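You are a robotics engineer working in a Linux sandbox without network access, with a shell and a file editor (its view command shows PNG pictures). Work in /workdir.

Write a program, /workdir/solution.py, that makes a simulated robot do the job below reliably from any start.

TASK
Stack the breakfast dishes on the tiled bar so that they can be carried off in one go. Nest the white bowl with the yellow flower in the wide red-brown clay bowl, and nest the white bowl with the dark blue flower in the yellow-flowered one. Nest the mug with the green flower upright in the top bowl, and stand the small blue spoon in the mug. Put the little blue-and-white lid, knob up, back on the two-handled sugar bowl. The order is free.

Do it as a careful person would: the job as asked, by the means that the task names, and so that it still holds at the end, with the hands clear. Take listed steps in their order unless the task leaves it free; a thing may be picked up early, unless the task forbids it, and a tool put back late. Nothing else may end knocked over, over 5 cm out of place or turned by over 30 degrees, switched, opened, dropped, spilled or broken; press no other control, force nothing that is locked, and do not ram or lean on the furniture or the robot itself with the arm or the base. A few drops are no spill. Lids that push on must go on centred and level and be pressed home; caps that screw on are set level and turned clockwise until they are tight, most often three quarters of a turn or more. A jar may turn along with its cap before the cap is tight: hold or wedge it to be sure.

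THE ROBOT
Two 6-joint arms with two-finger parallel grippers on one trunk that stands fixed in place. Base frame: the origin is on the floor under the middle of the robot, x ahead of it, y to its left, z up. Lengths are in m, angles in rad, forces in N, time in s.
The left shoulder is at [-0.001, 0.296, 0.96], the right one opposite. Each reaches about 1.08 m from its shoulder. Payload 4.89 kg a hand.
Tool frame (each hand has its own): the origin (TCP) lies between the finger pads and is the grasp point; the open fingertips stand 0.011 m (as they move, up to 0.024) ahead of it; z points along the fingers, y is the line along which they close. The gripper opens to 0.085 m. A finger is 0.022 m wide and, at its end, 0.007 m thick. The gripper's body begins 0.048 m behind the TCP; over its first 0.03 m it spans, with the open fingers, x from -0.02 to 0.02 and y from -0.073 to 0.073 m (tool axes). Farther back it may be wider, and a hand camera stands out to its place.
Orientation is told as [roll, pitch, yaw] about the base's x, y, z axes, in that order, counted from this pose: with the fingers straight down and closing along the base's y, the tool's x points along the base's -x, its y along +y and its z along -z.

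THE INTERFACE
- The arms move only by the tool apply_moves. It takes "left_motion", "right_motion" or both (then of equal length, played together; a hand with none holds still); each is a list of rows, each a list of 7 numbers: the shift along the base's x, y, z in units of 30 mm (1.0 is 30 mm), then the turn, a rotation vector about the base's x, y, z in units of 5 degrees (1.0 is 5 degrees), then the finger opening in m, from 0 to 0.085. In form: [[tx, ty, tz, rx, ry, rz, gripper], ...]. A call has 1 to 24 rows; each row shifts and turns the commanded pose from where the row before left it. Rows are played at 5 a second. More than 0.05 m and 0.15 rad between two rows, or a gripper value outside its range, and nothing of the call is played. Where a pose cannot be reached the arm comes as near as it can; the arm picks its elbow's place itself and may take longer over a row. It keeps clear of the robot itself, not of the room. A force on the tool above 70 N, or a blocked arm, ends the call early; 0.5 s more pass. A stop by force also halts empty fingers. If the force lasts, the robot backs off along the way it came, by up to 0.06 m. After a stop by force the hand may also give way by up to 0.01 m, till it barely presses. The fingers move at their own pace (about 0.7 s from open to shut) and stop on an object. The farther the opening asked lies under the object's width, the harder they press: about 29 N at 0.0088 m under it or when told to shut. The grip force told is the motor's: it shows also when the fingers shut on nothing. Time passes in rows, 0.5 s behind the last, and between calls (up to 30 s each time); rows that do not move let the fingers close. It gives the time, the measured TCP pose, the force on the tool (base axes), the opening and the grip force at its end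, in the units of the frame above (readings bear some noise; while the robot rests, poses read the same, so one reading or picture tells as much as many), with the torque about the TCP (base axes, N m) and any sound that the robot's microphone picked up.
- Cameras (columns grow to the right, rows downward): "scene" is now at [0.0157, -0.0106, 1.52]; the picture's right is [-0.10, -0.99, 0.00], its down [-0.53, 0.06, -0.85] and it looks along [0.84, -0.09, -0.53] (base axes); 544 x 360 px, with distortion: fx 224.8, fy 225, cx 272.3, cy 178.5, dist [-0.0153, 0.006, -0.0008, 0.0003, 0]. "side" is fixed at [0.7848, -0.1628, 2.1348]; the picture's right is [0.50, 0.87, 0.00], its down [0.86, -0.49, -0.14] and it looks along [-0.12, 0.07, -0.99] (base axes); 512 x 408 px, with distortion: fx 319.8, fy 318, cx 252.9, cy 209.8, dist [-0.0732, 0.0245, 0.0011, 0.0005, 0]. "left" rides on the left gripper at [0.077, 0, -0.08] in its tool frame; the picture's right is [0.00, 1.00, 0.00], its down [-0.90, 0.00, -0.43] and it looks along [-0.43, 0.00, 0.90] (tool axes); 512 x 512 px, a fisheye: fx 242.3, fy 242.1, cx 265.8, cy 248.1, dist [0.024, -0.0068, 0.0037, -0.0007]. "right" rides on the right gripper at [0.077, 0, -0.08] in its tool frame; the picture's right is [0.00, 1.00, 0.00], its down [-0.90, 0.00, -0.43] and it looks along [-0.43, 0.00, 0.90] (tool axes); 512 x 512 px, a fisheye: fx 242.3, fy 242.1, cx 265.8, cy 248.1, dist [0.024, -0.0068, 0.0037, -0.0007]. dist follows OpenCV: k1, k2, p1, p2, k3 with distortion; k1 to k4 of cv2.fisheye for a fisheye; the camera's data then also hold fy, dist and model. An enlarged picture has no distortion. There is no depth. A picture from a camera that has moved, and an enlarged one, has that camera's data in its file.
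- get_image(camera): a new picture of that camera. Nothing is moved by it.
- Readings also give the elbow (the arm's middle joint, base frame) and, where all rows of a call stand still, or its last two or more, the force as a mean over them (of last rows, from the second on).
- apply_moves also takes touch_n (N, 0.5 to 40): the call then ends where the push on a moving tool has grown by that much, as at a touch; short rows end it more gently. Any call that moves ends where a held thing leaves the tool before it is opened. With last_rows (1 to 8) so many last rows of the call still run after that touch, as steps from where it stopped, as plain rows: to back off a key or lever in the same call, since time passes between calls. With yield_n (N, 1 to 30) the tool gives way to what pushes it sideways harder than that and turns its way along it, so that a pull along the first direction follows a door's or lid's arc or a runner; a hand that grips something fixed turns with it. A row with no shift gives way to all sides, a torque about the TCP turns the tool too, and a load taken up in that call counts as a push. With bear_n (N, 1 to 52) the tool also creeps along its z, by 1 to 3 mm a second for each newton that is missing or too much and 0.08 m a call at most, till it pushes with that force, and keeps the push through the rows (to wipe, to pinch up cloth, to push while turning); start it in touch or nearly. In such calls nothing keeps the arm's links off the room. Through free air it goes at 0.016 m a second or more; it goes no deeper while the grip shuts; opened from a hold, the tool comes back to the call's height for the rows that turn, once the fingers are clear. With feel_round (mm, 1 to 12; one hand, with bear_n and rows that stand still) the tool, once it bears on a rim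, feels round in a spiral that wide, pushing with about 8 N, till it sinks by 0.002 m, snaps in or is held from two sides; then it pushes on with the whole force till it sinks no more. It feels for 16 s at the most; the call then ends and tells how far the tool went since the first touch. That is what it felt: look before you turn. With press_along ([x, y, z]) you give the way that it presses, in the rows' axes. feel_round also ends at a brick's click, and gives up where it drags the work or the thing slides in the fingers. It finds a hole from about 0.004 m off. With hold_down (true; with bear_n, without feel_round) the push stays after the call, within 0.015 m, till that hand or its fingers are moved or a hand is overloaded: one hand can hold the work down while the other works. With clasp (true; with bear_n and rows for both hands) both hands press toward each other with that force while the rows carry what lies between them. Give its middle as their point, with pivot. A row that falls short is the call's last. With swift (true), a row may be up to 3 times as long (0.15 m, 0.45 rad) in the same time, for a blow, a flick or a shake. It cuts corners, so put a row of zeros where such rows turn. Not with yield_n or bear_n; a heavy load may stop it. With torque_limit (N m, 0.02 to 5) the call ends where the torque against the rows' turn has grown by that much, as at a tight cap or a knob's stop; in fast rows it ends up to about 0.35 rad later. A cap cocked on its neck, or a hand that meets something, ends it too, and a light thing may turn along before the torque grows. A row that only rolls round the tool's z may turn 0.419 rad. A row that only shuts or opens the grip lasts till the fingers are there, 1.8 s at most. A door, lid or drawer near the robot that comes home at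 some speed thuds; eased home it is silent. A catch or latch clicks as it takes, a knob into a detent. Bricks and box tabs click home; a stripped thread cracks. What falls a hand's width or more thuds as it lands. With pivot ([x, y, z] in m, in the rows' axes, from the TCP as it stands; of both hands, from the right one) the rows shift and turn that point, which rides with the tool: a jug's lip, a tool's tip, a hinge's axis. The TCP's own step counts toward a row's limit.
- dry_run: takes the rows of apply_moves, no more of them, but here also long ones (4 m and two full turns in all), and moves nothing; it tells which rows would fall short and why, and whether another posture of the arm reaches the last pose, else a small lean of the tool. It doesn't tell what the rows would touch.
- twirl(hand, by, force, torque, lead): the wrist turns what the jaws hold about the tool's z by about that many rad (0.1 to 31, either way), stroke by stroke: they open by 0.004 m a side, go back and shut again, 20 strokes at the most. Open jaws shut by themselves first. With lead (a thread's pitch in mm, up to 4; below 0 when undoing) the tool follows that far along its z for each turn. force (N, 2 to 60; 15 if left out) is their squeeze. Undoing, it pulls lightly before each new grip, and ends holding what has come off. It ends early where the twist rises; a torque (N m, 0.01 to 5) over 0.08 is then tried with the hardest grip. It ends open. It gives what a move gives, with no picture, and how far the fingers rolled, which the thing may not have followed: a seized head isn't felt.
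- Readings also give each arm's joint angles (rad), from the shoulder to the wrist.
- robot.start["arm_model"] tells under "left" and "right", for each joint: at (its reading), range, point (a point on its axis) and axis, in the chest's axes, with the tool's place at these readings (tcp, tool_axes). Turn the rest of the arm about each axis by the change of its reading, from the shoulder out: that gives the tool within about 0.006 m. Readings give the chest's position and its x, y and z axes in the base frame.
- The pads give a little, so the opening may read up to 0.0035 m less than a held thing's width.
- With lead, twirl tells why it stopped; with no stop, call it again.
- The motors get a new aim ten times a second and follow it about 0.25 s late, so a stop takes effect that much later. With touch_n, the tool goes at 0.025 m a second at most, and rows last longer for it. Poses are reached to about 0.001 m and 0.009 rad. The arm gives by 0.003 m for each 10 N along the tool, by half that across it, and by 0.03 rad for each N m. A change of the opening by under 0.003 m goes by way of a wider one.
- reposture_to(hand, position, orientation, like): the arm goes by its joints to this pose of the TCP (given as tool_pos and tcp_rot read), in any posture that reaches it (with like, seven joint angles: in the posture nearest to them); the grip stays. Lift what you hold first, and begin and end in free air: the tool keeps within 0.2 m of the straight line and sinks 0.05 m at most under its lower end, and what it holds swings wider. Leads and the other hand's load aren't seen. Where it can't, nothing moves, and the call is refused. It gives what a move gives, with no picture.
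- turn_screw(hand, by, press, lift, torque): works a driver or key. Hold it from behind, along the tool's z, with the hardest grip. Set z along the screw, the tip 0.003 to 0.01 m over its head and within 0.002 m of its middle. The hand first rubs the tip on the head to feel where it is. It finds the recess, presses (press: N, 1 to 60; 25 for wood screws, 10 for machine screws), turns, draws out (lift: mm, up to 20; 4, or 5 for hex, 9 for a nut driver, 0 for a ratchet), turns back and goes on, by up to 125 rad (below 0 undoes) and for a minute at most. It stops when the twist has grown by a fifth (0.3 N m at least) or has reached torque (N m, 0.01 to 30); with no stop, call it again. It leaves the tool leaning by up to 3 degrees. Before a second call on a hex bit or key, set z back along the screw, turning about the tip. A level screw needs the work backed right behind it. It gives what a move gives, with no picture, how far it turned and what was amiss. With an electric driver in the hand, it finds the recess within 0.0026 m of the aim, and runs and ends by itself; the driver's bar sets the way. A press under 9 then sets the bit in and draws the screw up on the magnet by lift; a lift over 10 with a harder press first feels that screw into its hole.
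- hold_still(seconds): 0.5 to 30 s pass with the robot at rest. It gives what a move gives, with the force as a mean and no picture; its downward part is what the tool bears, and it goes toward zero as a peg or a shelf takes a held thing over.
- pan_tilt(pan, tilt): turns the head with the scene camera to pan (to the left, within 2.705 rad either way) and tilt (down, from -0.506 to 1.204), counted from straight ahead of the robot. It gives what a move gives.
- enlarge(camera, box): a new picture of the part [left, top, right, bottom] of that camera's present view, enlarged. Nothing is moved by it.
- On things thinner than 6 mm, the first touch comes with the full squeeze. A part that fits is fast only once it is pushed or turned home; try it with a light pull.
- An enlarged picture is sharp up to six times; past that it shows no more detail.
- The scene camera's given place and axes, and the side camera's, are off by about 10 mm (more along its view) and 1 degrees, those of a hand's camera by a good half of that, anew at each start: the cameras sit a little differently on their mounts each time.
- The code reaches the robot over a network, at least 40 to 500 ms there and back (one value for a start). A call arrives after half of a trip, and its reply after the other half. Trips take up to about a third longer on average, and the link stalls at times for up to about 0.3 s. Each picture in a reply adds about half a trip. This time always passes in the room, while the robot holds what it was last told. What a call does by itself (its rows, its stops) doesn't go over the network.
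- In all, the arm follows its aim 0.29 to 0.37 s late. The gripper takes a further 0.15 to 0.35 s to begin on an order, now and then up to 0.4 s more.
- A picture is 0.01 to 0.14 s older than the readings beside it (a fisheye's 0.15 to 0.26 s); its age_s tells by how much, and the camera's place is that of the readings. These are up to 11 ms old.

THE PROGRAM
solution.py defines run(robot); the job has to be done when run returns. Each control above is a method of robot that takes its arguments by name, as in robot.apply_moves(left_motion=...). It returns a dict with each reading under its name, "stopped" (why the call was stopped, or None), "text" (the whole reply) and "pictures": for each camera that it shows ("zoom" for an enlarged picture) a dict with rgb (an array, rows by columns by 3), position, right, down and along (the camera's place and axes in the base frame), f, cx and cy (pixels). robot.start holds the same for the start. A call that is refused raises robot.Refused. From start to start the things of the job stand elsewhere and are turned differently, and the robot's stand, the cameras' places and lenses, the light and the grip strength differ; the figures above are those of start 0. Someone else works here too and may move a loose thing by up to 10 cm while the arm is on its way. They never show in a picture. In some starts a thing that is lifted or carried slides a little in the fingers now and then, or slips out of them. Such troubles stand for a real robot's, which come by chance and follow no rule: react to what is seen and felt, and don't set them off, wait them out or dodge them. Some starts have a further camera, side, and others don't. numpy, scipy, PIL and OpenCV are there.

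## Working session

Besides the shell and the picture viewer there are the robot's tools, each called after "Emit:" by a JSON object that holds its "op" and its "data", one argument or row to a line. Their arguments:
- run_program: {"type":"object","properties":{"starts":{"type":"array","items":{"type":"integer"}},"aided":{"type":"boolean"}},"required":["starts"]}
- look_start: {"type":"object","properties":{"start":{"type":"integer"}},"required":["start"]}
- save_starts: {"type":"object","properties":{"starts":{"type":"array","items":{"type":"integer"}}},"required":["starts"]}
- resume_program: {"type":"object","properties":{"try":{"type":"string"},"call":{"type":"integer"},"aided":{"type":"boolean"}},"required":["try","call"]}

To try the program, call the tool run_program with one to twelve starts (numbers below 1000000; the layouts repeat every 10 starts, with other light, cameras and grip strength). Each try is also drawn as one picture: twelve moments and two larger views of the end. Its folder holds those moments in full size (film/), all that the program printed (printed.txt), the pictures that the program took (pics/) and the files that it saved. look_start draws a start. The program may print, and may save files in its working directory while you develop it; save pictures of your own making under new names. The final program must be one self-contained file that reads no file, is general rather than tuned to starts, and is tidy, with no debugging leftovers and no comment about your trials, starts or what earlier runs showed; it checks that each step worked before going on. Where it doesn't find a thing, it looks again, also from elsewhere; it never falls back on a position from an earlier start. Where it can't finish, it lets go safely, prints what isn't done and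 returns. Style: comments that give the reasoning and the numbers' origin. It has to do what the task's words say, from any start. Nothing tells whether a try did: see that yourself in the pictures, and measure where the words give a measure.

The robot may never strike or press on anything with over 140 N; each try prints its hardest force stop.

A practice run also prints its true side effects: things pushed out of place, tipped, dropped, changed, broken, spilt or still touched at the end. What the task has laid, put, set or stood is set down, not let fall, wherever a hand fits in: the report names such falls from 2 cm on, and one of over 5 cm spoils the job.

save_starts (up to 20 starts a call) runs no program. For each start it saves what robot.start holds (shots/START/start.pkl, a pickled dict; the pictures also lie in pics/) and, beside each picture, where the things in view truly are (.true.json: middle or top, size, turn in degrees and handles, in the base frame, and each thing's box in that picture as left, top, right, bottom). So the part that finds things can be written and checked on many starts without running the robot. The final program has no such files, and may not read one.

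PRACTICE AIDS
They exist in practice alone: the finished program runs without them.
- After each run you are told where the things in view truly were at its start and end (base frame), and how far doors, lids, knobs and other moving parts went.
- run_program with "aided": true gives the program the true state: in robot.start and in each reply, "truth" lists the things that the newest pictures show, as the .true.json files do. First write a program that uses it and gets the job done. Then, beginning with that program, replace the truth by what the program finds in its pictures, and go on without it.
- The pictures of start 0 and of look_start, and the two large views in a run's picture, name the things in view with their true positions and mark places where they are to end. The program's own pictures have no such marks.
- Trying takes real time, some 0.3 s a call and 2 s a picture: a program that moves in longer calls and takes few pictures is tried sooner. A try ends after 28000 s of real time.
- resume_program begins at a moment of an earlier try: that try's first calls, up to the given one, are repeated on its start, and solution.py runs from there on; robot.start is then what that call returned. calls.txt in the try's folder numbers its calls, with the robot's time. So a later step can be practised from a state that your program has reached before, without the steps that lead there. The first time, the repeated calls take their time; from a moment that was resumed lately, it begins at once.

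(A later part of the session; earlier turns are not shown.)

```bash
cd /workdir && cat src/40_shapes.py
```

```text
# ---------------------------------------------------------------------------
# What the dishes look like, and where a picture shows them
# ---------------------------------------------------------------------------
#
# Sizes (in mm) and colours (RGB as a share of the tiles' white) were measured in
# close pictures from a calibrated hand camera. A thing's frame has its origin on
# its axis, level with the surface that it stands on, and z up.

class Round:
    """A turned dish, painted in rings.

    Each row of the profile is radius, height and the mean colour of the band that
    ends there. Averaged round the axis, petals and dots become plain rings, so the
    way the dish is turned does not matter.
    """

    yaws = np.zeros(1)
    free = np.array([1, 1, 1, 1, 1, 0])

    def __init__(self, profile, mouth=None, handles=0):
        self.corners = np.array([row[:2] for row in profile]) / 1000
        self.paint = np.array([row[2] for row in profile[1:]], np.float32) @ OPPONENTS.T
        self.mouth = mouth and np.array(mouth) / 1000
        self.radius, self.height = self.corners.max(0)
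        self.reach = max(self.radius, handles / 1000)

    def probes(self, step, sectors=12, spokes=0):
        """Points and normals (sector, spoke, ring, 3) and colours (1, ring, 3), step apart."""
        spokes = spokes or (2 if step > 0.004 else 4)
        along = np.r_[0, np.cumsum(np.linalg.norm(np.diff(self.corners, axis=0), axis=1))]
        at = np.arange(step / 2, along[-1], step)
        r, z, dr, dz = (np.interp(s, along, self.corners[:, k])
                        for s in (at, at + 0.0001) for k in (0, 1))
        azimuth = np.arange(sectors * spokes).reshape(-1, spokes, 1) * 2 * np.pi / (sectors * spokes)

        def spun(out, up):
            return np.stack([out * np.cos(azimuth), out * np.sin(azimuth), up + 0 * azimuth], -1)

        fine = at[:, None] + step * SMEAR
        band = np.clip(np.searchsorted(along, fine) - 1, 0, len(self.paint) - 1)
        return spun(r, z), spun(z - dz, dr - r) / 0.0001, self.paint[band].mean(1)[None], 1.0

    def exposed(self, points, normals, sight):
        """How squarely each point faces the camera; 0 if the dish's own rim hides it."""
        facing = np.clip((sight * normals).sum(-1) * 3 - 0.4, 0, 1)
        if self.mouth is not None:
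            radius, height = self.mouth
            inner = (normals[..., :2] * points[..., :2]).sum(-1) <= 1e-6
            way = np.maximum(height - points[..., 2], 0) / np.maximum(sight[..., 2], 1e-3)
            crossing = np.linalg.norm(points[..., :2] + way[..., None] * sight[..., :2], axis=-1)
            facing *= ~inner | (crossing < radius) | (points[..., 2] >= height - 0.002)
        return facing

    def outline(self, margin=0.0):
        azimuth = np.linspace(0, 2 * np.pi, 24, endpoint=False)[:, None]
        r, z = self.corners[:, 0] + margin, self.corners[:, 1]
        return np.stack([r * np.cos(azimuth), r * np.sin(azimuth), z + 0 * azimuth],
                        -1).reshape(-1, 3)

    def bounds(self):
        """Points on a cylinder that holds the dish, handles and all."""
        azimuth = np.linspace(0, 2 * np.pi, 12, endpoint=False)
        return np.array([(self.reach * np.cos(a), self.reach * np.sin(a), z)
                         for a in azimuth for z in (0, self.height)])


class Spoon:
    """The flat blue spoon, x toward its bowl: 140 mm long, the bowl 40 by 28.5 mm."""

    yaws = np.radians(np.arange(0, 360, 7.5))
    free = np.ones(6)
    radius, height = 0.07, 0.004
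    paint = np.array([(0.95, 0.95, 0.95), (0.22, 0.41, 0.77)], np.float32) @ OPPONENTS.T

    def probes(self, step):
        """Lines across the handle and the bowl, and out through either end."""
        across = np.arange(-0.024, 0.0241, step)[None, :, None]
        spread = np.array([-0.002, 0.002])[:, None, None]
        lines = [((x, 0), (0, 1)) for x in (-0.06, -0.04, -0.02, 0.0, 0.02, 0.042, 0.05, 0.058)]
        lines += [((-0.07, 0), (1, 0)), ((0.07, 0), (1, 0))]
        flat = np.array([np.add(start, across * way + spread * way[::-1]) for start, way in lines])
        ways = np.array([way for _, way in lines])[:, None, None, None]
        x, y = np.moveaxis(flat[..., None, :] + step * SMEAR[:, None] * ways, -1, 0)
        handle = (x > -0.07) & (x < 0.04) & (abs(y) < np.interp(x, [-0.07, 0.03], [0.0055, 0.003]))
        bowl = np.hypot((x - 0.05) / 0.02, y / 0.01425) < 1
        points = np.concatenate([flat, np.full(flat.shape[:-1] + (1,), 0.003)], -1)
        return points, 0 * points + UP, self.paint[(handle | bowl).astype(int)].mean((1, 3)), 1.0

    def exposed(self, points, normals, sight):
        return np.clip(abs((sight * normals).sum(-1)) * 6 - 0.4, 0, 1)

    def outline(self, margin=0.0):
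        return np.array([(x + np.sign(x) * margin, side * (y + margin), 0.002) for side in (-1, 1)
                         for x, y in ((-0.07, 0.006), (0.045, 0.015), (0.07, 0.009))])

    bounds = outline


class Portrait:
    """A dish just as one picture showed it, petals and all.

    Seen from the hand that holds it, plain rings hardly tell a swing between the pads
    from a slide along them. The petals do.
    """

    def __init__(self, shape, view, pose):
        self.shape, self.view, self.pose = shape, view, pose
        self.exposed = shape.exposed

    def probes(self, step):
        points, normals, _, _ = self.shape.probes(step, sectors=int(0.16 / step), spokes=1)
        colours, weights = observe(self.shape, self.view, self.pose[None], points, normals, step)
        seen = weights[0].any((1, 2))
        return points[seen], normals[seen], colours[0, seen, 0], weights[0, seen]


# Offsets, in probe steps, over which the paint is averaged to match the picture's blur.
SMEAR = np.array([-1.0, -0.6, -0.35, -0.15, 0.0, 0.15, 0.35, 0.6, 1.0])
GLAZE = (1.1, 1.1, 1.1)


def grey(level):
    return (level,) * 3


def white_bowl(flower, ink):
    ring = np.mean([ink, ink, GLAZE], 0)
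    return Round([(0, 16), (5.2, 16, ink), (11, 16, grey(0.9)), (32.3, 16, flower),
                  (36, 16, grey(0.92)), (42.3, 22, grey(0.95)), (44.3, 24, ring),
                  (48, 27.7, grey(1.0)), (71, 50.8, grey(0.97)), (75, 54.7, GLAZE),
                  (78.2, 57.7, ink), (80, 58, grey(0.9))], mouth=(79, 58))


SHAPES = {
    "clay": Round([(0, 13.5), (7, 13.5, (0.82, 0.41, 0.17)), (12, 13.5, (0.6, 0.4, 0.2)),
                   (38.5, 13.5, (0.44, 0.45, 0.22)), (46.5, 13.5, (0.7, 0.39, 0.2)),
                   (89, 46, (0.72, 0.42, 0.24)), (94.5, 50, (0.92, 0.47, 0.26)),
                   (102, 50, grey(0.76))], mouth=(94.5, 50)),
    "yellow": white_bowl(flower=(0.89, 0.75, 0.48), ink=(0.24, 0.37, 0.63)),
    "blue": white_bowl(flower=(0.5, 0.49, 0.58), ink=(0.25, 0.26, 0.42)),
    "mug": Round([(18, 4), (29, 4, grey(0.35)), (32, 5, grey(0.22)), (33, 30, grey(0.52)),
                  (34, 60, (0.72, 0.72, 0.68)), (35.5, 91.5, (0.92, 0.92, 0.88)),
                  (39, 91.5, (1.17, 1.17, 1.14)), (39.5, 87, (1.1, 1.05, 1.0)),
                  (39.5, 81.7, (0.83, 0.47, 0.3)), (39.5, 79.7, (0.88, 0.82, 0.72)),
                  (39.3, 73.2, (0.66, 0.73, 0.62)), (39, 66, (0.91, 0.9, 0.84)),
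                  (37.3, 17, (0.72, 0.73, 0.63)), (37, 10, (0.83, 0.78, 0.7)),
                  (37, 6, (0.67, 0.45, 0.35)), (36, 0, (0.7, 0.6, 0.55))],
                 mouth=(35.5, 91.5), handles=77),
    "sugar": Round([(45, 67), (45.5, 89.5, (1.1, 1.1, 1.05)), (49, 89.5, (1.3, 1.3, 1.26)),
                    (49.6, 87.8, GLAZE), (51.5, 78, (0.48, 0.5, 0.7)),
                    (53.7, 73.5, (0.26, 0.26, 0.44)), (55, 71, grey(0.95)),
                    (56.7, 66.3, (0.63, 0.62, 0.66)), (61, 54.5, GLAZE),
                    (56.3, 29, (0.58, 0.57, 0.61)), (54.5, 23, grey(0.8)),
                    (49, 10, (0.5, 0.49, 0.55))], mouth=(45.5, 89.5), handles=82),
    "lid": Round([(0, 66.5), (12, 66, grey(0.95)), (17.5, 60, grey(0.97)), (10, 53.5, grey(0.62)),
                  (8.5, 49.5, grey(0.78)), (19.3, 47, grey(1.2)), (22, 44.8, (0.42, 0.45, 0.65)),
                  (29, 41, (0.88, 0.89, 0.98)), (33.6, 37.8, (0.68, 0.68, 0.76)),
                  (36.5, 34.6, grey(1.3)), (45.3, 17.5, (0.6, 0.61, 0.72)), (47.5, 12, grey(1.0)),
                  (47.5, 9.2, (0.4, 0.41, 0.57)), (46.5, 6, grey(0.87))]),
    "spoon": Spoon(),
}


@lru_cache(maxsize=32)
def probes(shape, step):
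    """The shape's probes, the matrix of a running mean along a line, and its whole contrast."""
    points, normals, paint, known = shape.probes(step)
    rings = np.arange(points.shape[2])
    smooth = np.exp(-0.5 * ((rings[:, None] - rings) / 4.0) ** 2)
    known = np.broadcast_to(known, points.shape[:-1])
    contrast = (edges(paint, known.mean(1)[..., None], smooth) ** 2).sum()
    return [np.float32(a) for a in (points, normals, paint, known, smooth, contrast + 1e-6)]


def edges(colours, weight, smooth):
    """Colours less their running mean, which leaves the paint's edges and drops the shading."""
    return np.sqrt(weight) * (colours - smooth @ (weight * colours) / (smooth @ weight + 1e-6))


def observe(shape, view, poses, points, normals, step):
    """The colours that a view shows at a shape's points for each pose, and their weights."""
    in_camera = (np.linalg.inv(view.pose) @ poses).astype(np.float32)
    local = transform(in_camera, points.reshape(-1, 3)).reshape((-1,) + points.shape)
    blur = 0.35 * step * view.focal[0] / np.median(np.linalg.norm(in_camera[:, :3, 3], axis=1))
    found = view.sample(view.pixels_of(local), blur)
    if normals is None:
        return found[..., :3], None
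    sight = np.linalg.inv(in_camera)[:, None, None, None, :3, 3] - points
    sight /= np.linalg.norm(sight, axis=-1, keepdims=True)
    return found[..., :3], found[..., 3] * shape.exposed(points, normals, sight)


def compare(shape, view, poses, step, weights=None):
    """Picture against paint for each pose, along lines probed every step.

    Gives the misfits, scaled so that a line's squares sum to its share of the paint
    in sight times (1 - likeness); the shares; and the weights of the probes.
    """
    points, normals, paint, known, smooth, contrast = probes(shape, step)
    found, fresh = observe(shape, view, poses, points, normals if weights is None else None, step)
    if weights is None:
        weights = fresh * known
    weight = weights.mean(2)[..., None]
    seen = (found * weights[..., None]).mean(2) / (weight + 1e-6)
    seen, paint = edges(seen, weight, smooth), edges(paint, weight, smooth)
    due = (paint ** 2).sum((2, 3), keepdims=True)
    power = due + (seen ** 2).sum((2, 3), keepdims=True) + 1e-6
    share = due / contrast
    return (seen - paint) * np.sqrt(share / power), share.sum((1, 2, 3)), weights


def likeness(shape, views, poses, step):
    """From 1 for a perfect match to 0 for none. Little paint in sight counts against it."""
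    match, sight = np.zeros((2, len(poses)))
    for view, first in product(views, range(0, len(poses), 200)):
        misfit, share, _ = compare(shape, view, poses[first:first + 200], step)
        match[first:first + 200] += share - (misfit ** 2).sum((1, 2, 3))
        sight[first:first + 200] += share
    return match / (sight + 0.04)


def refine(shape, views, start, spread, pivot=None, tries=0, steps=(0.004, 0.002, 0.001)):
    """The pose near start that fits the views best, and its likeness.

    spread gives the expected error, in m and rad, along and about the pivot's axes.
    """
    pivot = start if pivot is None else pivot
    views = [view for view in views if compare(shape, view, start[None], steps[0])[1] > 0.01] or views
    spread = np.asarray(spread, float)
    axes = np.eye(6)[spread > 0]

    def poses(errors):
        return pivot @ nudge(errors * spread) @ np.linalg.inv(pivot) @ start

    error = np.zeros(6)
    if tries:
        drawn = np.random.default_rng(0).normal(size=(tries, 6)) * (spread > 0)
        drawn *= np.linspace(0, 1.3, tries)[:, None]
        error = drawn[np.argmax(likeness(shape, views, poses(drawn), steps[0]))]
    for step in steps:
        # Gauss-Newton; a trial turn moves paint 50 mm off the pivot by half a step.
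        delta = 0.5 * step / (spread[spread > 0] * (axes @ [1, 1, 1, 0.05, 0.05, 0.05]))
        for _ in range(5):
            weights = [compare(shape, view, poses(error[None]), step)[2] for view in views]

            def misfits(errors):
                parts = [compare(shape, view, poses(errors), step, w)[0].reshape(len(errors), -1)
                         for view, w in zip(views, weights)]
                return np.hstack(parts + [0.02 * errors])

            trial = misfits(error + np.vstack([0 * axes[:1], axes * delta[:, None],
                                               -axes * delta[:, None]]))
            slope = (trial[1:1 + len(axes)] - trial[1 + len(axes):]) / (2 * delta[:, None])
            move = np.linalg.lstsq(slope.T, -trial[0], rcond=None)[0] @ axes
            options = error + np.array([0, 0.5, 1, 2, 4])[:, None] * move
            best = np.argmin((misfits(options) ** 2).sum(1))
            error = options[best]
            if best == 0:
                break
    pose = poses(error)
    return pose, likeness(shape, views, pose[None], 0.002)[0]


def search(name, views, xs=SEARCH_X, ys=SEARCH_Y, height=BAR):
    """Places where the thing may stand upright, as (pose, likeness), the likeliest first."""
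    shape = SHAPES[name]
    places = grid(np.arange(*xs, 0.006), np.arange(*ys, 0.006), height)
    # Plain tiles need no close comparison: go by blue for the spoon, by pattern otherwise.
    promise = sights = 0.0
    for view in views:
        pixels = view.project(places + shape.height / 2 * UP)
        sharp, soft = view.sample(pixels), view.sample(pixels, 2)
        if name == "spoon":
            cue = sharp[..., 2] - sharp[..., 1]
        else:
            cue = np.linalg.norm((sharp - soft)[..., :3], axis=-1) + 0.25 * abs(soft[..., 2])
            cue = cv2.GaussianBlur(np.minimum(cue, 0.15), (0, 0), 0.4 * shape.radius / 0.006)
        promise, sights = promise + cue * sharp[..., 3], sights + sharp[..., 3]
    order = np.argsort(-promise / (sights + 0.5), axis=None)
    # The mug, plain white inside, stands out least; the spoon has 48 turns to try.
    places = places.reshape(-1, 3)[order[:{"spoon": 150, "mug": 15000}.get(name, 4000)]]
    poses = (shift(*places.T)[:, None] @ turn("z", shape.yaws)).reshape(-1, 4, 4)
    score = likeness(shape, views, poses, 0.006)
    found, twin = [], {"yellow": "blue", "blue": "yellow"}.get(name)
    worth_a_try = 0.5 * score.max()
    for _ in range(4):
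        if score.max() <= worth_a_try:
            break
        best = poses[np.argmax(score)]
        score[np.linalg.norm(poses[:, :2, 3] - best[:2, 3], axis=1) < 0.02] = -1
        pose, like = refine(shape, views, best, [0.01, 0.01, 0, 0, 0, 0.2] * shape.free)
        # The white bowls are alike but for their colours: the better match names the bowl.
        if twin is None or like > likeness(SHAPES[twin], views, pose[None], 0.002)[0]:
            found.append((pose, like))
    return sorted(found, key=lambda entry: -entry[1])


AZIMUTHS = np.radians(np.arange(0, 360, 10))


def handle_evidence(view, mug):
    """For each of the AZIMUTHS, how much it looks as if the mug's handle pointed there.

    The handle's upper arc (26 by 23 mm round a point 45 mm out and 53 mm up) catches
    the light: a ridge brighter than what lies 8 mm to either side of it.
    """
    arc = np.radians(np.arange(0, 91, 10))
    frames = mug @ turn("z", (AZIMUTHS[:, None] + np.radians([-3.3, 0, 3.3])).ravel())
    cos, sin, zero = np.cos(arc), np.sin(arc), 0 * arc
    middle = transform(frames, np.c_[0.045 + 0.026 * cos, zero, 0.053 + 0.023 * sin])
    tangent = np.c_[-sin, zero, cos] @ np.swapaxes(frames[:, :3, :3], 1, 2)
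    aside = np.cross(tangent, middle - view.pose[:3, 3])
    aside *= 0.008 / np.linalg.norm(aside, axis=-1, keepdims=True)
    on, one, other = (view.sample(view.project(middle + k * aside)) for k in (0, 1, -1))
    rise = np.clip(on[..., 0] - np.maximum(one[..., 0], other[..., 0]), -0.05, 0.15)
    return (rise * on[..., 3]).mean(1).reshape(-1, 3).max(1)


def coloured_space(views, has_colour, heights):
    """Points in the air that have a certain colour from (nearly) every side."""
    xs, ys = np.arange(*SEARCH_X, 0.01), np.arange(SEARCH_Y[0], SEARCH_Y[1] + 0.1, 0.01)
    points = np.concatenate([grid(xs, ys, z) for z in heights])
    yes = no = 0
    for view in views:
        mask = has_colour(*np.moveaxis(cv2.GaussianBlur(view.colour, (0, 0), 0.7), -1, 0))
        mask = cv2.erode(cv2.dilate(np.uint8(mask), np.ones((7, 7))), np.ones((5, 5)))  # glints
        pixels = view.project(points)
        mask, clear = (cv2.remap(m, pixels, None, cv2.INTER_NEAREST) for m in (mask, view.clear))
        yes, no = yes + clear * mask, no + clear * (1 - mask)
    return points[(yes >= 2) & (no <= yes // 4)]


def find_ornaments(views):
    """The elephant and the vase, and the orchid's leaves and flowers, as two lists of posts.

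    A post is an upright cylinder: x, y, radius, bottom, top.
    """
    red = coloured_space(views, lambda light, r, b: (r > 0.85 * light + 0.03) & (b > -0.55 * r),
                         BAR + np.array([0.04, 0.06, 0.08, 0.1]))
    green = coloured_space(views, lambda light, r, b: (r < -0.02) & (b < -0.45 * light - 0.04),
                           BAR + np.array([0.23, 0.25, 0.27]))
    # The elephant, a deeper red than the bar's stripe, is 0.2 m tall.
    cells = np.unique(np.round(red[:, :2] / 0.03), axis=0) * 0.03
    solid, leafy = [(x, y, 0.022, BAR, BAR + 0.205) for x, y in cells], []
    if len(green) > 10:
        # The leaves spring from the vase. The spray of flowers arches over to the right.
        x, y, _ = np.median(green, axis=0)
        solid.append((x, y, 0.085, BAR, BAR + 0.23))
        leafy = [(x, y, 0.15, BAR + 0.23, BAR + 0.55), (x, y - 0.2, 0.11, BAR + 0.47, BAR + 0.65)]
    return solid, leafy
```

```bash
cd /workdir && cat src/50_room.py src/60_robot.py
```

```text
# ---------------------------------------------------------------------------
# Keeping clear of things
# ---------------------------------------------------------------------------

MAST = (0.0, 0.0, 0.09, BAR, 1.7)  # the post that carries the robot's head


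def body_balls(hand, joints, opening):
    """Balls (x, y, z, radius) that cover the two fingers, and those that cover the rest."""
    elbow, end, wrist, tool = links_for(hand, joints)
    gap, tip = opening / 2, fingertip(opening)
    fingers = [(0, side * (gap + out), tip - back, radius) for side in (-1, 1)
               for out, back, radius in ((0.003, 0.009, 0.011), (0.006, 0.03, 0.014))]
    hand_balls = np.array(
        fingers
        + [(0, side * (gap + 0.01), tip - 0.055, 0.02) for side in (-1, 1)]  # finger links
        + [(0, side * 0.048, -0.075, 0.026) for side in (-1, 1)]
        + [(0, 0, -z, 0.044) for z in (0.085, 0.13, 0.18)] + [(0, 0, -WRIST_TO_TCP, 0.06)]
        + [(0.082, 0, -0.097, 0.024), (0.055, 0, -0.11, 0.022), (-0.035, 0, -0.08, 0.024)])  # camera
    forearm = [elbow + t * (end - elbow) for t in (0, 0.3, 0.55, 0.8, 1)]
    centres = np.concatenate([transform(tool, hand_balls[:, :3]),
                              np.stack([f[..., :3, 3] for f in forearm + [wrist]], -2)], -2)
    radii = np.r_[hand_balls[:, 3], 0.07, 0.05, 0.05, 0.05, 0.06, 0.06]
    balls = np.concatenate([centres, 0 * centres[..., :1] + radii[:, None]], -1)
    return balls[..., :len(fingers), :], balls[..., len(fingers):, :]


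def gap_between(balls, posts):
    """The least gap between any of the balls (..., n, 4) and any of the posts."""
    gap = np.full(balls.shape[:-2], 0.2)
    x, y, z, size = np.moveaxis(balls, -1, 0)
    for post_x, post_y, radius, bottom, top in posts:
        out, over = np.hypot(x - post_x, y - post_y) - radius, np.maximum(z - top, bottom - z)
        away = np.where((out > 0) & (over > 0), np.hypot(out, over), np.maximum(out, over))
        gap = np.minimum(gap, (away - size).min(-1))
    return gap


def post_round(name, pose):
    points = transform(pose, SHAPES[name].bounds())
    middle = points[:, :2].mean(0)
    return (*middle, np.linalg.norm(points[:, :2] - middle, axis=1).max(), BAR, points[:, 2].max())


class Room:
    """What one arm has to keep clear of. Only the fingers may come near the `handled` posts."""

    def __init__(self, hand, posts, handled, leaves):
        self.hand, self.posts, self.handled, self.leaves = hand, posts, handled, leaves

    def judge(self, tools, opening, load=None):
        """For each tool pose: the joints' least margin, the least gap, and a cost of both."""
        joints = joints_for(self.hand, tools)
        margins = np.nan_to_num(np.minimum(joints - JOINT_LOW, JOINT_HIGH - joints), nan=-1)
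        joints = np.nan_to_num(joints)
        fingers, rest = body_balls(self.hand, joints, opening)
        gap = np.min([gap_between(fingers, self.posts), gap_between(rest, self.posts + self.handled),
                      (rest[..., 2] - rest[..., 3]).min(-1) - BAR + 0.005], axis=0)
        if load is not None:
            points = transform(tools, load)
            balls = np.concatenate([points, 0 * points[..., :1]], -1)
            gap = np.minimum(gap, gap_between(balls, self.posts + self.handled))
        # The orchid's bounds are generous, so they only add to the cost.
        cost = ((0.06 / (np.maximum(margins, 0) + 0.06)).sum(-1) + 0.2 * (joints[..., 4] - 1.57) ** 2
                + 0.015 / np.maximum(gap, 0.002)
                + 40 * np.maximum(0.02 - gap_between(rest, self.leaves), 0))
        return margins.min(-1), gap, cost

    def cost(self, tools, opening):
        """The mean cost of each set of poses (last axis but two); infinite if one won't do."""
        margin, gap, cost = self.judge(tools, opening)
        return np.where((margin > 0) & (gap > 0.004), cost, np.inf).mean(-1)

    def route(self, start, goal, opening, load=None, level=False):
        """A clear path of tool poses (up, across and down), or None.

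        The way across follows the joints' own interpolation, which never winds a joint
        past its stop; with `level` the load is kept from tilting on the way.
        """
        ends = np.array([start, goal])
        first, last = joints_for(self.hand, ends)
        if np.isnan(first + last).any():
            return None
        t = np.linspace(0, 1, 41)
        across = links_for(self.hand, first + t[:, None] * (last - first))[3]
        if level:
            upward = np.outer(1 - t, start[2, :3]) + np.outer(t, goal[2, :3])  # in tool axes
            upward = np.einsum("nij,nj->ni", across[:, :3, :3], upward)
            axis = np.cross(upward, UP)
            size = np.linalg.norm(axis, axis=1, keepdims=True) + 1e-9
            across = stepped(across, np.c_[0 * axis, axis / size * np.arctan2(size, upward[:, 2:])])
        straight = np.outer(1 - t, start[:3, 3]) + np.outer(t, goal[:3, 3])
        needed = min(0.008, self.judge(ends, opening, load)[1].min() - 0.002)
        best, least = None, np.inf
        for rise, ramp, curve in product((0, 0.03, 0.07, 0.12, 0.2), (0, 10), (0, 1)):
            middle = across.copy()
            middle[:, :3, 3] += (1 - curve) * (straight - middle[:, :3, 3])
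            middle[:, 2, 3] = ends[:, 2, 3].max() + rise
            middle = middle[ramp:len(middle) - ramp]
            path = np.concatenate([line(start, middle[0], 10), middle, line(middle[-1], goal, 10)])
            margin, gap, cost = self.judge(path, opening, load)
            jump = abs(np.diff(joints_for(self.hand, path), axis=0)).max()
            length = np.linalg.norm(np.diff(path[:, :3, 3], axis=0), axis=1).sum()
            total = cost.mean() + 0.3 * cost.max() + length + 3 * rise
            if margin.min() > -0.04 and gap.min() > needed and jump < 0.5 and total < least:
                best, least = path, total
        return best


# ---------------------------------------------------------------------------
# How each thing is held, and where it belongs
# ---------------------------------------------------------------------------

class Handling(NamedTuple):
    holds: list      # (tool pose in the thing's frame, its cost); round things take any azimuth
    opening: float   # of the fingers on the way in
    widths: tuple    # range of the opening read with the thing held
    release: float   # opening that lets it go
    seat: np.ndarray  # its pose in the frame of what it belongs in


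def bowl_handling(depth, seat):
    # The fingers lie along the wall, which slopes by 44 degrees, and pinch the rim. Between
    # nested walls there is little more room than the outer finger needs, hence the small
    # depth and the narrow release.
    holds = [(leaning((-0.0795, 0, 0.056), 0, np.radians(44), roll) @ shift(z=depth - 0.024), 0)
             for roll in (-np.pi / 2, np.pi / 2)]
    return Handling(holds, 0.036, (0.003, 0.009), 0.0105, shift(z=seat))


HANDLING = {
    "yellow": bowl_handling(depth=0.018, seat=0.014),
    "blue": bowl_handling(depth=0.016, seat=0.015),
    # The wall is pinched 25 mm deep. Leaning along the wall adds reach but spoils the fit.
    "mug": Handling([(leaning((0.037, 0, 0.0915), np.pi / 2, np.radians(lean), roll),
                      abs(lean) / 40) for lean in (-26, -13, 0, 13, 26) for roll in (0, np.pi)],
                    0.032, (0.003, 0.012), 0.026, shift(z=0.016)),
    # The knob, 36 mm wide at 60 mm up, lies between the pads' ends, clear of the dome.
    "lid": Handling([(leaning((0, 0, 0.061), 0, np.radians(lean)) @ shift(x=-0.004, z=-0.018),
                      abs(lean - 35) / 60) for lean in (15, 35, 50, 62)],
                    0.06, (0.028, 0.04), 0.056, shift(z=0.084)),
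    # The handle is taken 18 mm from its end with the fingertips on the bar and the camera
    # toward the spoon's bowl. It goes into the mug bowl first, leaning by 25 degrees with its
    # tip 20 mm off the axis: nearly as it will come to rest.
    "spoon": Handling([(leaning((-0.052, 0, 0), np.pi + np.radians(skew), -np.radians(lean))
                        @ shift(x=0.011 * np.sign(lean), z=-0.0235), abs(lean) / 60 + abs(skew) / 12)
                       for lean in (-15, 0, 15, 28) for skew in (-12, -6, 0, 6, 12)],
                      0.026, (0.006, 0.016), 0.03,
                      shift(x=0.02, z=0.005) @ turn("y", np.radians(65)) @ shift(x=-0.07)),
}


# ---------------------------------------------------------------------------
# Talking to the robot
# ---------------------------------------------------------------------------

class Setback(Exception):
    """A step did not go as planned; the job takes stock and tries again."""


class Arms:
    """Moves the hands and takes their pictures."""

    def __init__(self, robot):
        self.robot, self.reply = robot, robot.start
        self.opening = {hand: min(self.width(hand), 0.085) for hand in HANDS}
        self.mount = {hand: np.eye(4) for hand in HANDS}

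    def pose(self, hand):
        pose = shift(*self.reply[hand + "_tool_pos"])
        pose[:3, :3] = Rotation.from_euler("xyz", self.reply[hand + "_tcp_rot"]).as_matrix()
        return pose @ FINGERS_DOWN

    def width(self, hand):
        return max(self.reply[hand + "_grip_width"], 0.0)

    def play(self, hand, steps, **options):
        rows = [[*map(float, step[:3] / 0.03), *map(float, np.degrees(step[3:]) / 5),
                 float(self.opening[hand])] for step in steps]
        self.reply = self.robot.apply_moves(**{hand + "_motion": rows}, **options)
        return self.reply["stopped"]

    def follow(self, hand, path, stride, touch=None):
        """Run along a path, stride metres (or three times as many radians) to the row.

        Tells whether a touch of that many newtons ended it; any other stop is a setback.
        """
        steps = step_between(path[:-1], path[1:])
        rows = np.maximum(np.linalg.norm(steps[:, :3], axis=1),
                          np.linalg.norm(steps[:, 3:], axis=1) / 3) / stride
        rows = np.r_[0, np.cumsum(rows + 1e-9)]
        at = np.interp(np.linspace(0, rows[-1], int(np.ceil(rows[-1])) + 1)[1:], rows,
                       np.arange(len(path)))
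        index = np.minimum(at.astype(int), len(steps) - 1)
        poses = stepped(path[index], (at - index)[:, None] * steps[index])
        for part in np.array_split(poses, int(np.ceil(len(poses) / 22))):
            # Two still rows let the arm, 0.35 s late, come to rest before a picture.
            part = np.concatenate([[self.pose(hand)], part, part[-1:], part[-1:]])
            stop = self.play(hand, step_between(part[:-1], part[1:]),
                             **({"touch_n": touch} if touch else {}))
            if stop and touch and "as much as was asked" in stop:
                return True
            if stop:
                raise Setback(f"the {hand} hand was stopped: {stop}")
            if np.linalg.norm(step_between(self.pose(hand), part[-1])[:3]) > 0.009:
                raise Setback(f"the {hand} hand fell short of its path")
        return False

    def slide(self, hand, goal, stride=0.012, touch=None):
        """Move in a straight line."""
        return self.follow(hand, np.array([self.pose(hand), goal]), stride, touch)

    def trim(self, hand, goal):
        """Go there and mend what is left: long moves may end some 3 mm off, short ones 1 mm."""
        for _ in range(3):
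            miss = step_between(self.pose(hand), goal)
            if np.linalg.norm(miss[:3]) < 0.0013 and np.linalg.norm(miss[3:]) < 0.012:
                break
            self.slide(hand, goal, 0.006)

    def fingers(self, hand, opening):
        self.opening[hand] = opening
        self.play(hand, np.zeros((3, 6)))

    def view(self, hand, shot):
        picture, tool, width = shot
        view = View(picture, self.mount[hand])
        view.hide_fingers(tool, width)
        return view

    def shoot(self, hand):
        picture = self.robot.get_image(camera=hand)["pictures"][hand]
        return picture, self.pose(hand), self.width(hand)

    def look(self, hand):
        return self.view(hand, self.shoot(hand))

    def look_from_head(self, pan):
        self.reply = self.robot.pan_tilt(pan=pan, tilt=0.55)
        return View(self.robot.get_image(camera="scene")["pictures"]["scene"])
```

```bash
cd /workdir && cat src/70_job.py; cat dev/debug_tail.py; cat dev/rec.py
```

```text
# ---------------------------------------------------------------------------
# The job
# ---------------------------------------------------------------------------

STEPS = [("yellow", "clay"), ("blue", "yellow"), ("lid", "sugar"), ("mug", "blue"), ("spoon", "mug")]
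WORDS = {"clay": "clay bowl", "yellow": "yellow-flowered bowl", "blue": "blue-flowered bowl",
         "mug": "mug", "spoon": "spoon", "lid": "lid", "sugar": "sugar bowl"}
# The likeness from which a match is believed: between that of the thing and of its surroundings.
CONVINCING = {"clay": 0.45, "yellow": 0.42, "blue": 0.42, "mug": 0.38, "sugar": 0.4, "lid": 0.34,
              "spoon": 0.55}

PARKED = {"left": leaning((0.3, 0.42, 1.3), 0), "right": leaning((0.3, -0.42, 1.3), 0)}
# Views that cover the bar from well above the dishes. Calibration needs them to differ
# both in turn and in lean. The left hand's second one shows the ornaments from the side.
SURVEY = {
    "left": [leaning((0.42, 0.33, 1.28), 0), leaning((0.47, 0.18, 1.28), 1.2, 0.7, -1.3),
             leaning((0.55, 0.1, 1.22), 0, 0, -1.9), leaning((0.72, 0.05, 1.22), -0.2, 0.4),
             leaning((0.6, 0.03, 1.17), 0, -0.3), leaning((0.5, 0.1, 1.2), 0, 0, 2.0)],
    "right": [leaning((0.55, -0.2, 1.22), 0, 0, 1.9), leaning((0.76, -0.2, 1.22), 0, 0.35),
              leaning((0.6, -0.15, 1.17), 0, -0.3), leaning((0.6, -0.2, 1.2), -1.0, -0.3),
              leaning((0.5, -0.2, 1.2), 0, 0, -2.0)],
}


def raised(pose, height):
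    return shift(z=height) @ pose


class Job:
    def __init__(self, robot):
        self.arms = Arms(robot)
        self.at = {}       # where each resting thing was last seen
        self.inside = {}   # what each stacked thing rests in
        self.held = None   # (hand, name)
        self.grip = None   # the held thing's pose in the tool's frame
        self.taken_from = None
        self.handle = np.zeros(len(AZIMUTHS))  # evidence for the mug's handle, in the mug's frame
        self.ornaments, self.leaves = [], []

    # -- Getting about --------------------------------------------------------

    def stack_of(self, name):
        """The thing, and all that is nested with it."""
        def bottom(thing):
            return bottom(self.inside[thing]) if thing in self.inside else thing
        return [thing for thing in self.at if bottom(thing) == bottom(name)]

    def room(self, hand, handled=None, without=None):
        """The obstacles for one hand, with the other arm parked."""
        other = HANDS[1 - HANDS.index(hand)]
        idle = np.concatenate(body_balls(other, joints_for(other, PARKED[other]), 0.085))
        posts = self.ornaments + [MAST] + [(x, y, r, z - r, z + r) for x, y, z, r in idle]
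        near = self.stack_of(handled) if handled else []
        things = {name: post_round(name, pose) for name, pose in self.at.items() if name != without}
        return Room(hand, posts + [post for name, post in things.items() if name not in near],
                    [post for name, post in things.items() if name in near], self.leaves)

    def travel(self, hand, goal):
        """Go to a pose by a clear route, with whatever the hand holds."""
        load, level, opening = None, False, max(self.arms.opening[hand], self.arms.width(hand))
        if self.held and self.held[0] == hand:
            load, level = transform(self.grip, SHAPES[self.held[1]].bounds()), self.held[1] != "spoon"
        path = self.room(hand).route(self.arms.pose(hand), goal, opening, load, level)
        if path is None:
            raise Setback(f"the {hand} hand has no clear way")
        self.arms.follow(hand, path, 0.038 if load is None else 0.026)

    def park(self, hand):
        if np.linalg.norm(step_between(self.arms.pose(hand), PARKED[hand])) > 0.03:
            self.travel(hand, PARKED[hand])

    def work_with(self, hand):
        self.park(HANDS[1 - HANDS.index(hand)])

    # -- Finding things -------------------------------------------------------

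    def survey(self):
        """Calibrate both hand cameras, and find the dishes and the ornaments."""
        arms, start = self.arms, self.arms.robot.start
        shots = {hand: [(start["pictures"][hand], arms.pose(hand), arms.width(hand))] for hand in HANDS}
        # Nothing is known yet of what stands on the bar, so keep above all that may.
        self.ornaments = [(0.7, 0.0, 1.0, BAR, BAR + 0.14)]
        self.park("right")
        views = []
        for hand in HANDS:
            for pose in SURVEY[hand]:
                self.travel(hand, pose)
                shots[hand].append(arms.shoot(hand))
            if hand == "left":
                self.park(hand)
                head = arms.look_from_head(pan=0.3)
            arms.mount[hand], error = calibrate([arms.view(hand, shot) for shot in shots[hand]])
            views += [arms.view(hand, shot) for shot in shots[hand]]
        self.ornaments, self.leaves = find_ornaments(views + [head])
        for name in SHAPES:
            found = search(name, views[1:5] + views[6:7] + views[8:10])
            if found and found[0][1] > 0.8 * CONVINCING[name]:
                self.at[name] = found[0][0]
        if "mug" in self.at:
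            self.handle = sum(handle_evidence(view, self.at["mug"]) for view in views[:7])

    def sight(self, name, view, wide=True):
        """Bring a resting thing's pose up to date from one view. Tells whether it showed."""
        was = self.at[name]
        on_bar = name not in self.inside and tilt_of(was) < 0.01
        spread = [0.006, 0.006, 0, 0, 0, 0.1] if on_bar else [0.006, 0.006, 0.002, 0.04, 0.04, 0.1]
        pose, like = refine(SHAPES[name], [view], was, spread * SHAPES[name].free, tries=150)
        # Someone may have moved it by up to 0.1 m.
        x, y, z = was[:3, 3]
        for other, other_like in search(name, [view], (x - 0.13, x + 0.13), (y - 0.13, y + 0.13), z) if wide else []:
            if other_like > like + 0.08:
                pose, like = other, other_like
        if like < CONVINCING[name]:
            return False
        if distance(pose, was) > 0.012:
            print(f"The {WORDS[name]} has moved by {100 * distance(pose, was):.0f} cm.")
            for thing in self.stack_of(name):
                self.at[thing] = shift(*(pose - was)[:2, 3]) @ self.at[thing]
            if name == "mug":
                self.handle = 0 * self.handle
        self.at[name] = pose
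        if name == "mug":
            self.handle = self.handle + handle_evidence(view, pose)
        return True

    def check_grip(self, view):
        """See how the held thing sits between the fingers now, and hide it from the view."""
        hand, name = self.held
        tool = self.arms.pose(hand)
        # The pads fix it across the jaws; it may slide along them and swing between them.
        pose, like = refine(self.portrait, [view], tool @ self.grip, [0.004, 0.0015, 0.004, 0.05, 0.1, 0.03],
                            pivot=tool @ shift(z=0.018), tries=600, steps=(0.004, 0.002))
        if like < CONVINCING[name]:
            raise Setback(f"the {WORDS[name]} does not show in the fingers")
        self.grip = np.linalg.inv(tool) @ pose
        view.hide(transform(pose, SHAPES[name].outline(margin=0.003)))

    # -- Planning -------------------------------------------------------------

    def over(self, name, target):
        """How far above its seat a thing clears the rim of its target by 25 mm."""
        if target is None:
            return 0.04
        return SHAPES[target].height + 0.025 - (0.005 if name == "spoon" else HANDLING[name].seat[2, 3])

    def seat(self, name, target):
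        """The thing's pose when put in its target: level, even if that stands a little askew."""
        pose = HANDLING[name].seat
        return shift(*transform(self.at[target], pose[2:3, 3] * UP[None])[0]) @ raised(pose, -pose[2, 3])

    def placings(self, hand, name, target, grip):
        """Tool poses that seat the thing held so, one for each azimuth, and their costs."""
        axis = shift(*self.at[target][:3, 3])
        tools = axis @ turn("z", AZIMUTHS) @ np.linalg.inv(axis) @ self.seat(name, target) @ np.linalg.inv(grip)
        stations = np.stack([tools, raised(tools, self.over(name, target)), self.backed_off(tools)], 1)
        return tools, self.room(hand, target, without=name).cost(stations, HANDLING[name].release)

    @staticmethod
    def backed_off(tool, way=0.07):
        return tool @ shift(z=-way)

    def choose_hold(self, name, target, keep_to=None):
        """The hand and the tool pose in the thing's frame that suit both taking and placing."""
        handling, best, least = HANDLING[name], None, np.inf
        azimuths = np.zeros(1) if name == "spoon" else AZIMUTHS
        for hand, (hold, cost) in product(HANDS, handling.holds):
            holds = turn("z", azimuths) @ hold
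            tools = self.at[name] @ holds
            stations = np.stack([tools, self.backed_off(tools), raised(tools, 0.05)], 1)
            cost = cost + self.room(hand, name).cost(stations, handling.opening)
            if name == "mug":  # at least 50 degrees away from the handle
                off = abs((azimuths - AZIMUTHS[np.argmax(self.handle)] + np.pi) % (2 * np.pi) - np.pi)
                cost = cost + np.where(off < np.radians(49), np.inf, 0)
            if not np.isfinite(cost).any():
                continue
            cost = cost + max(self.at[name][1, 3] * (1 if hand == "right" else -1), 0)  # reaching across
            if keep_to:
                cost = cost + 0.5 * (hand != keep_to) + 0.3 * np.linalg.norm(
                    step_between(tools, self.arms.pose(hand))[:, 3:], axis=1)
            seats, seat_cost = self.placings(hand, name, target, np.linalg.inv(hold))
            twist = abs(joints_for(hand, tools)[:, None, 5] - joints_for(hand, seats)[:, 5])
            cost = cost + (seat_cost + 0.1 * np.nan_to_num(twist)).min(1)
            if cost.min() < least:
                best, least = (hand, holds[np.argmin(cost)]), cost.min()
        return best

    # -- Taking and placing ---------------------------------------------------

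    def take(self, name, target):
        arms, handling, hand = self.arms, HANDLING[name], None
        for _ in range(5):
            choice = self.choose_hold(name, target, keep_to=hand)
            if choice is None:
                raise Setback(f"no hand can take the {WORDS[name]} to the {WORDS[target]}")
            (hand, hold), planned, handle = choice, self.at[name], np.argmax(self.handle)
            self.work_with(hand)
            arms.opening[hand] = handling.opening
            self.travel(hand, self.backed_off(planned @ hold))
            if not self.sight(name, arms.look(hand)):
                raise Setback(f"the {WORDS[name]} is not where it was")
            if np.linalg.norm(step_between(planned, self.at[name]) / [1, 1, 1, 9, 9, 9]) > 0.015:
                continue
            if name == "mug" and np.cos(AZIMUTHS[handle] - AZIMUTHS[np.argmax(self.handle)]) < 0.97:
                continue
            # In, ready to stop at a touch, and a last look before the fingers shut.
            planned = self.at[name]
            arms.trim(hand, self.backed_off(planned @ hold, 0.04))
            goal = raised(planned @ hold, 0.005 if name == "spoon" else 0)
            touched = arms.slide(hand, goal, 0.005, touch=2.5)
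            view = arms.look(hand)
            if not touched and self.sight(name, view, wide=False) and distance(planned, self.at[name]) < 0.005:
                break
            arms.slide(hand, self.backed_off(goal))
        else:
            raise Setback(f"the fingers could not be set round the {WORDS[name]}")
        goal = self.at[name] @ hold
        self.portrait = SHAPES[name] if name == "spoon" else Portrait(SHAPES[name], view, self.at[name])
        if name == "spoon":  # only 3 mm thick: the fingertips have to be right on the bar
            arms.trim(hand, raised(goal, 0.004))
            arms.slide(hand, raised(goal, -0.006), 0.001, touch=2)
        else:
            arms.trim(hand, goal)
        arms.fingers(hand, 0)
        if not handling.widths[0] < arms.width(hand) < handling.widths[1]:
            width = arms.width(hand)
            arms.fingers(hand, handling.opening)
            arms.slide(hand, self.backed_off(arms.pose(hand)))
            raise Setback(f"the fingers shut to {1000 * width:.0f} mm on the {WORDS[name]}")
        self.taken_from = self.at.pop(name)
        self.inside.pop(name, None)
        self.held, self.grip = (hand, name), np.linalg.inv(arms.pose(hand)) @ self.taken_from
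        arms.slide(hand, raised(arms.pose(hand), 0.04), 0.008)
        self.check_grip(arms.look(hand))

    def aim(self, name, target):
        """The tool pose that seats the held thing, turned as little as may be from the present one."""
        tool = self.arms.pose(self.held[0])
        now, seat = tool @ self.grip, self.seat(name, target)
        m = now[:3, :3] @ seat[:3, :3].T
        axis = shift(*self.at[target][:3, 3]) if name == "spoon" else shift(*seat[:3, 3])
        spin = turn("z", np.arctan2(m[1, 0] - m[0, 1], m[0, 0] + m[1, 1]))
        return axis @ spin @ np.linalg.inv(axis) @ seat @ np.linalg.inv(self.grip)

    def place(self, target):
        arms, (hand, name) = self.arms, self.held
        for _ in range(5):
            tools, cost = self.placings(hand, name, target, self.grip)
            cost = cost + 0.1 * np.nan_to_num(abs(joints_for(hand, tools)[:, 5] - joints_for(hand, arms.pose(hand))[5]))
            if not np.isfinite(cost).any():
                raise Setback(f"the {WORDS[target]} is out of the {hand} hand's reach")
            planned = self.at[target]
            self.travel(hand, raised(tools[np.argmin(cost)], self.over(name, target)))
            view = arms.look(hand)
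            self.check_grip(view)
            if not self.sight(target, view):
                raise Setback(f"the {WORDS[target]} is not where it was")
            if distance(planned, self.at[target]) > 0.02:
                continue
            goal, planned = self.aim(name, target), self.at[target]
            arms.trim(hand, raised(goal, self.over(name, target)))
            touched = arms.slide(hand, raised(goal, 0.014), 0.005, touch=2)
            if not touched:
                view = arms.look(hand)
                self.check_grip(view)
                self.sight(target, view, wide=False)
                if distance(planned, self.at[target]) < 0.008:
                    goal = self.aim(name, target)
                    arms.trim(hand, raised(goal, 0.011))
                    arms.slide(hand, raised(goal, -0.008), 0.0015, touch=1.5 if name in ("lid", "spoon") else 2)
                    self.high = arms.pose(hand)[2, 3] - goal[2, 3]
                    if self.high < 0.004:
                        break
            arms.slide(hand, raised(arms.pose(hand), goal[2, 3] + self.over(name, target) - arms.pose(hand)[2, 3]), 0.008)
        else:
            raise Setback(f"the {WORDS[name]} would not go into the {WORDS[target]}")
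        self.let_go()
        self.inside[name] = target

    def let_go(self):
        arms, (hand, name) = self.arms, self.held
        tool = arms.pose(hand)
        self.at[name], self.held = tool @ self.grip, None
        arms.fingers(hand, HANDLING[name].release)
        arms.slide(hand, self.backed_off(tool, 0.025), 0.005)
        arms.slide(hand, self.backed_off(tool))
        self.last_hand = hand

    def verify(self, name, target):
        view = self.arms.look(self.last_hand)
        if name == "spoon":
            return
        refine(self.portrait, [view], self.at[name], [0.004, 0.004, 0.003, 0.05, 0.05, 0.05], tries=600, steps=(0.004, 0.002))
        seen = self.sight(name, view)
        off = np.linalg.inv(self.at[target]) @ self.at[name]
        _note(name, seen, np.round(off[:3, 3], 4), round(np.degrees(tilt_of(self.at[name])), 1), round(self.high, 4))


def run(robot):
    job = Job(robot)
    job.survey()
    for name, target in STEPS:
        for _ in range(3):
            try:
                job.take(name, target)
                job.place(target)
                job.verify(name, target)
                break
            except Setback as setback:
                print(setback)
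                if job.held:
                    hand = job.held[0]
                    job.arms.look(hand)
                    job.arms.look_from_head(0)
                    job.arms.slide(hand, raised(job.arms.pose(hand), 0.1))
                    job.arms.look(hand)
                    return
    for hand in HANDS:
        job.park(hand)


# ---- development recorder (not part of the program) ----
import pickle as _pickle, time as _time, traceback as _traceback, sys as _sys
np.set_printoptions(suppress=True)
_LOG = open("trace.txt", "w", buffering=1)
_STATE = {"truth": [], "time": 0, "n": 0, "pic": -1}
_RECORD = open("record.pkl", "wb")
def _note(*a):
    print(f"[{_STATE['n']:3d} {_STATE['time']:5.1f}]", *a, file=_LOG)
_plain_print = print
def print(*a, **k):
    if k: return _plain_print(*a, **k)
    _plain_print(*a); _note("PRINT", *a)
class _Robot:
    def __init__(s, r):
        s._r = r; s.start = r.start; s.Refused = r.Refused; _pickle.dump(("start", {}, r.start), _RECORD)
    def __getattr__(s, n):
        def call(**k):
            rep = getattr(s._r, n)(**k); _STATE["n"] += 1
            _STATE["time"] = rep.get("time", _STATE["time"])
            _pickle.dump((n, k, rep), _RECORD); _RECORD.flush()
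            if rep.get("pictures"): _STATE["truth"] = rep.get("truth", []); _STATE["pic"] = _STATE["n"]
            if n == "apply_moves":
                h = "left" if "left_motion" in k else "right"
                _note(h, len(k[h + "_motion"]), "rows", k.get("touch_n", ""), rep[h + "_tool_pos"], "F", rep.get(h + "_mean force", rep[h + "_force"]), "T", rep[h + "_ft_torque"], "w", rep[h + "_grip_width"], rep[h + "_finger_force"], (rep["stopped"] or "")[:90], rep.get("sound") or rep.get("sounds") or "")
            return rep
        return call
_NAMES = dict(clay="clay bowl", yellow="talavera bowl", blue="talavera bowl", mug="talavera mug", sugar="sugar bowl", lid="sugar bowl lid", spoon="enamel spoon")
_MID = dict(clay=.025, yellow=.029, blue=.029, mug=.004, sugar=.045, lid=.034, spoon=.002)
def _vs_truth(name, pose):
    p = (pose @ shift(z=_MID[name]))[:3, 3]; key = "top" if name == "mug" else "centre"
    T = [t for t in _STATE["truth"] if t["name"] == _NAMES[name] and key in t]
    out = f"at {np.round(pose[:3, 3], 4)} tilt {np.degrees(tilt_of(pose)):.1f}"
    if T:
        t = min(T, key=lambda t: np.linalg.norm(p - t[key])); out += f" ERR {np.round((p - t[key]) * 1e3, 1)} truetilt {t.get('tilt', [u.get('tilt') for u in _STATE['truth'] if u['name'] == t['name']][0])}"
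    return out
_refine = refine
_FITS = open("fits.pkl", "wb")
def refine(shape, views, start, spread, **k):
    pose, like = _refine(shape, views, start, spread, **k)
    name = [n for n, v in SHAPES.items() if v is getattr(shape, "shape", shape)][0]
    caller = _sys._getframe(1).f_code.co_name
    if caller != "search" or like > .4:
        _note("  fit", caller, name, f"{like:.2f}", _vs_truth(name, pose))
    if caller != "search":
        _pickle.dump(dict(pic=_STATE["pic"], caller=caller, name=name, start=start, spread=spread, k=k, pose=pose, like=like, cam=views[-1].pose, clear=np.packbits(views[-1].clear)), _FITS); _FITS.flush()
    return pose, like
_calibrate = calibrate
def calibrate(views):
    m, e = _calibrate(views); _note("mount", np.round(step_between(np.eye(4), m) * 1e3, 1), round(e * 1e3, 2)); return m, e
_find_ornaments = find_ornaments
def find_ornaments(views):
    a, b = _find_ornaments(views); _note("ornaments", len(a), np.round(np.min(a, 0)[:2], 2) if a else "", np.round(b[:1], 3)); return a, b
_run = run
def run(robot):
    t = _time.process_time()
    try:
        _run(_Robot(robot))
    finally:
        _note("cpu", round(_time.process_time() - t))
import sys; sys.path.insert(0,'/workdir/dev')
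from data import *
np.set_printoptions(precision=4,suppress=True,linewidth=200)
def stream(f):
    out=[]
    if not os.path.exists(f): return out
    with open(f,'rb') as h:
        while True:
            try: out.append(pickle.load(h))
            except Exception: break
    return out
class Run:
    def __init__(s,name):
        s.dir=glob.glob(f'/workdir/runs/{name}*')[0] if '_' in name else sorted(glob.glob(f'/workdir/runs/*_start{name}'))[-1]
        s.R=stream(s.dir+'/record.pkl'); s.F=stream(s.dir+'/fits.pkl')
        m=[np.array(l.split('[')[2].split(']')[0].split(),float)/1e3 for l in open(s.dir+'/trace.txt') if '] mount' in l]
        s.mount=dict(zip(HANDS,[nudge(x) for x in m]))
    def reading(s,n):
        while 'left_tool_pos' not in s.R[n][2]: n-=1
        return s.R[n][2]
    def view(s,n,cam=None):
        rep=s.R[n][2]; cam=cam or list(rep['pictures'])[0]
        v=View(rep['pictures'][cam],s.mount.get(cam,np.eye(4))); v.truth=rep.get('truth',[]); v.cam=cam; v.n=n
        if cam in HANDS:
            r=s.reading(n); v.tool=tool_of(r,cam); v.width=max(r[cam+'_grip_width'],0); v.hide_fingers(v.tool,v.width)
        return v
    def fitview(s,f):
        v=s.view(f['pic']); v.clear=np.unpackbits(f['clear']).reshape(v.clear.shape); v.blurred=None; return v
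    def pics(s): return [n for n,(c,k,r) in enumerate(s.R) if c=='get_image']
def overlay(v,name,pose,im=None,col=(255,0,255)):
    im=np.clip((masked(v)*.3+v.rgb*.7)*1.2,0,255).astype(np.uint8) if im is None else im
    for p in v.project(transform(pose,SHAPES[name].outline())):
        cv2.circle(im,tuple(np.int32(p*16)),12,col,-1,cv2.LINE_AA,4)
    return im
MID = dict(clay=.025, yellow=.029, blue=.029, mug=.004, sugar=.045, lid=.034, spoon=.002)
NAMES = dict(clay="clay bowl", yellow="talavera bowl", blue="talavera bowl", mug="talavera mug", sugar="sugar bowl", lid="sugar bowl lid", spoon="enamel spoon")
def true_pose(name,near,truth):
    """upright true pose nearest to 'near', and its tilt"""
    p=(near@shift(z=MID[name]))[:3,3]; key='top' if name=='mug' else 'centre'
    T=[t for t in truth if t['name']==NAMES[name] and key in t]
    if not T: return None,None
    t=min(T,key=lambda t:np.linalg.norm(p-t[key]))
    t2=min([t for t in truth if t['name']==NAMES[name] and 'tilt' in t] or [dict(tilt=0,centre=p)],key=lambda t:np.linalg.norm(p-t['centre']))
    return shift(*t[key])@shift(z=-MID[name])@turn('z',np.radians(t['yaw'])),t2['tilt']
def err(name,pose,truth):
    p=(pose@shift(z=MID[name]))[:3,3]; T,tilt=true_pose(name,pose,truth)
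    return f"{np.round((p-(T@shift(z=MID[name]))[:3,3])*1e3,1)} tilt {np.degrees(tilt_of(pose)):.1f}/{tilt}"
```

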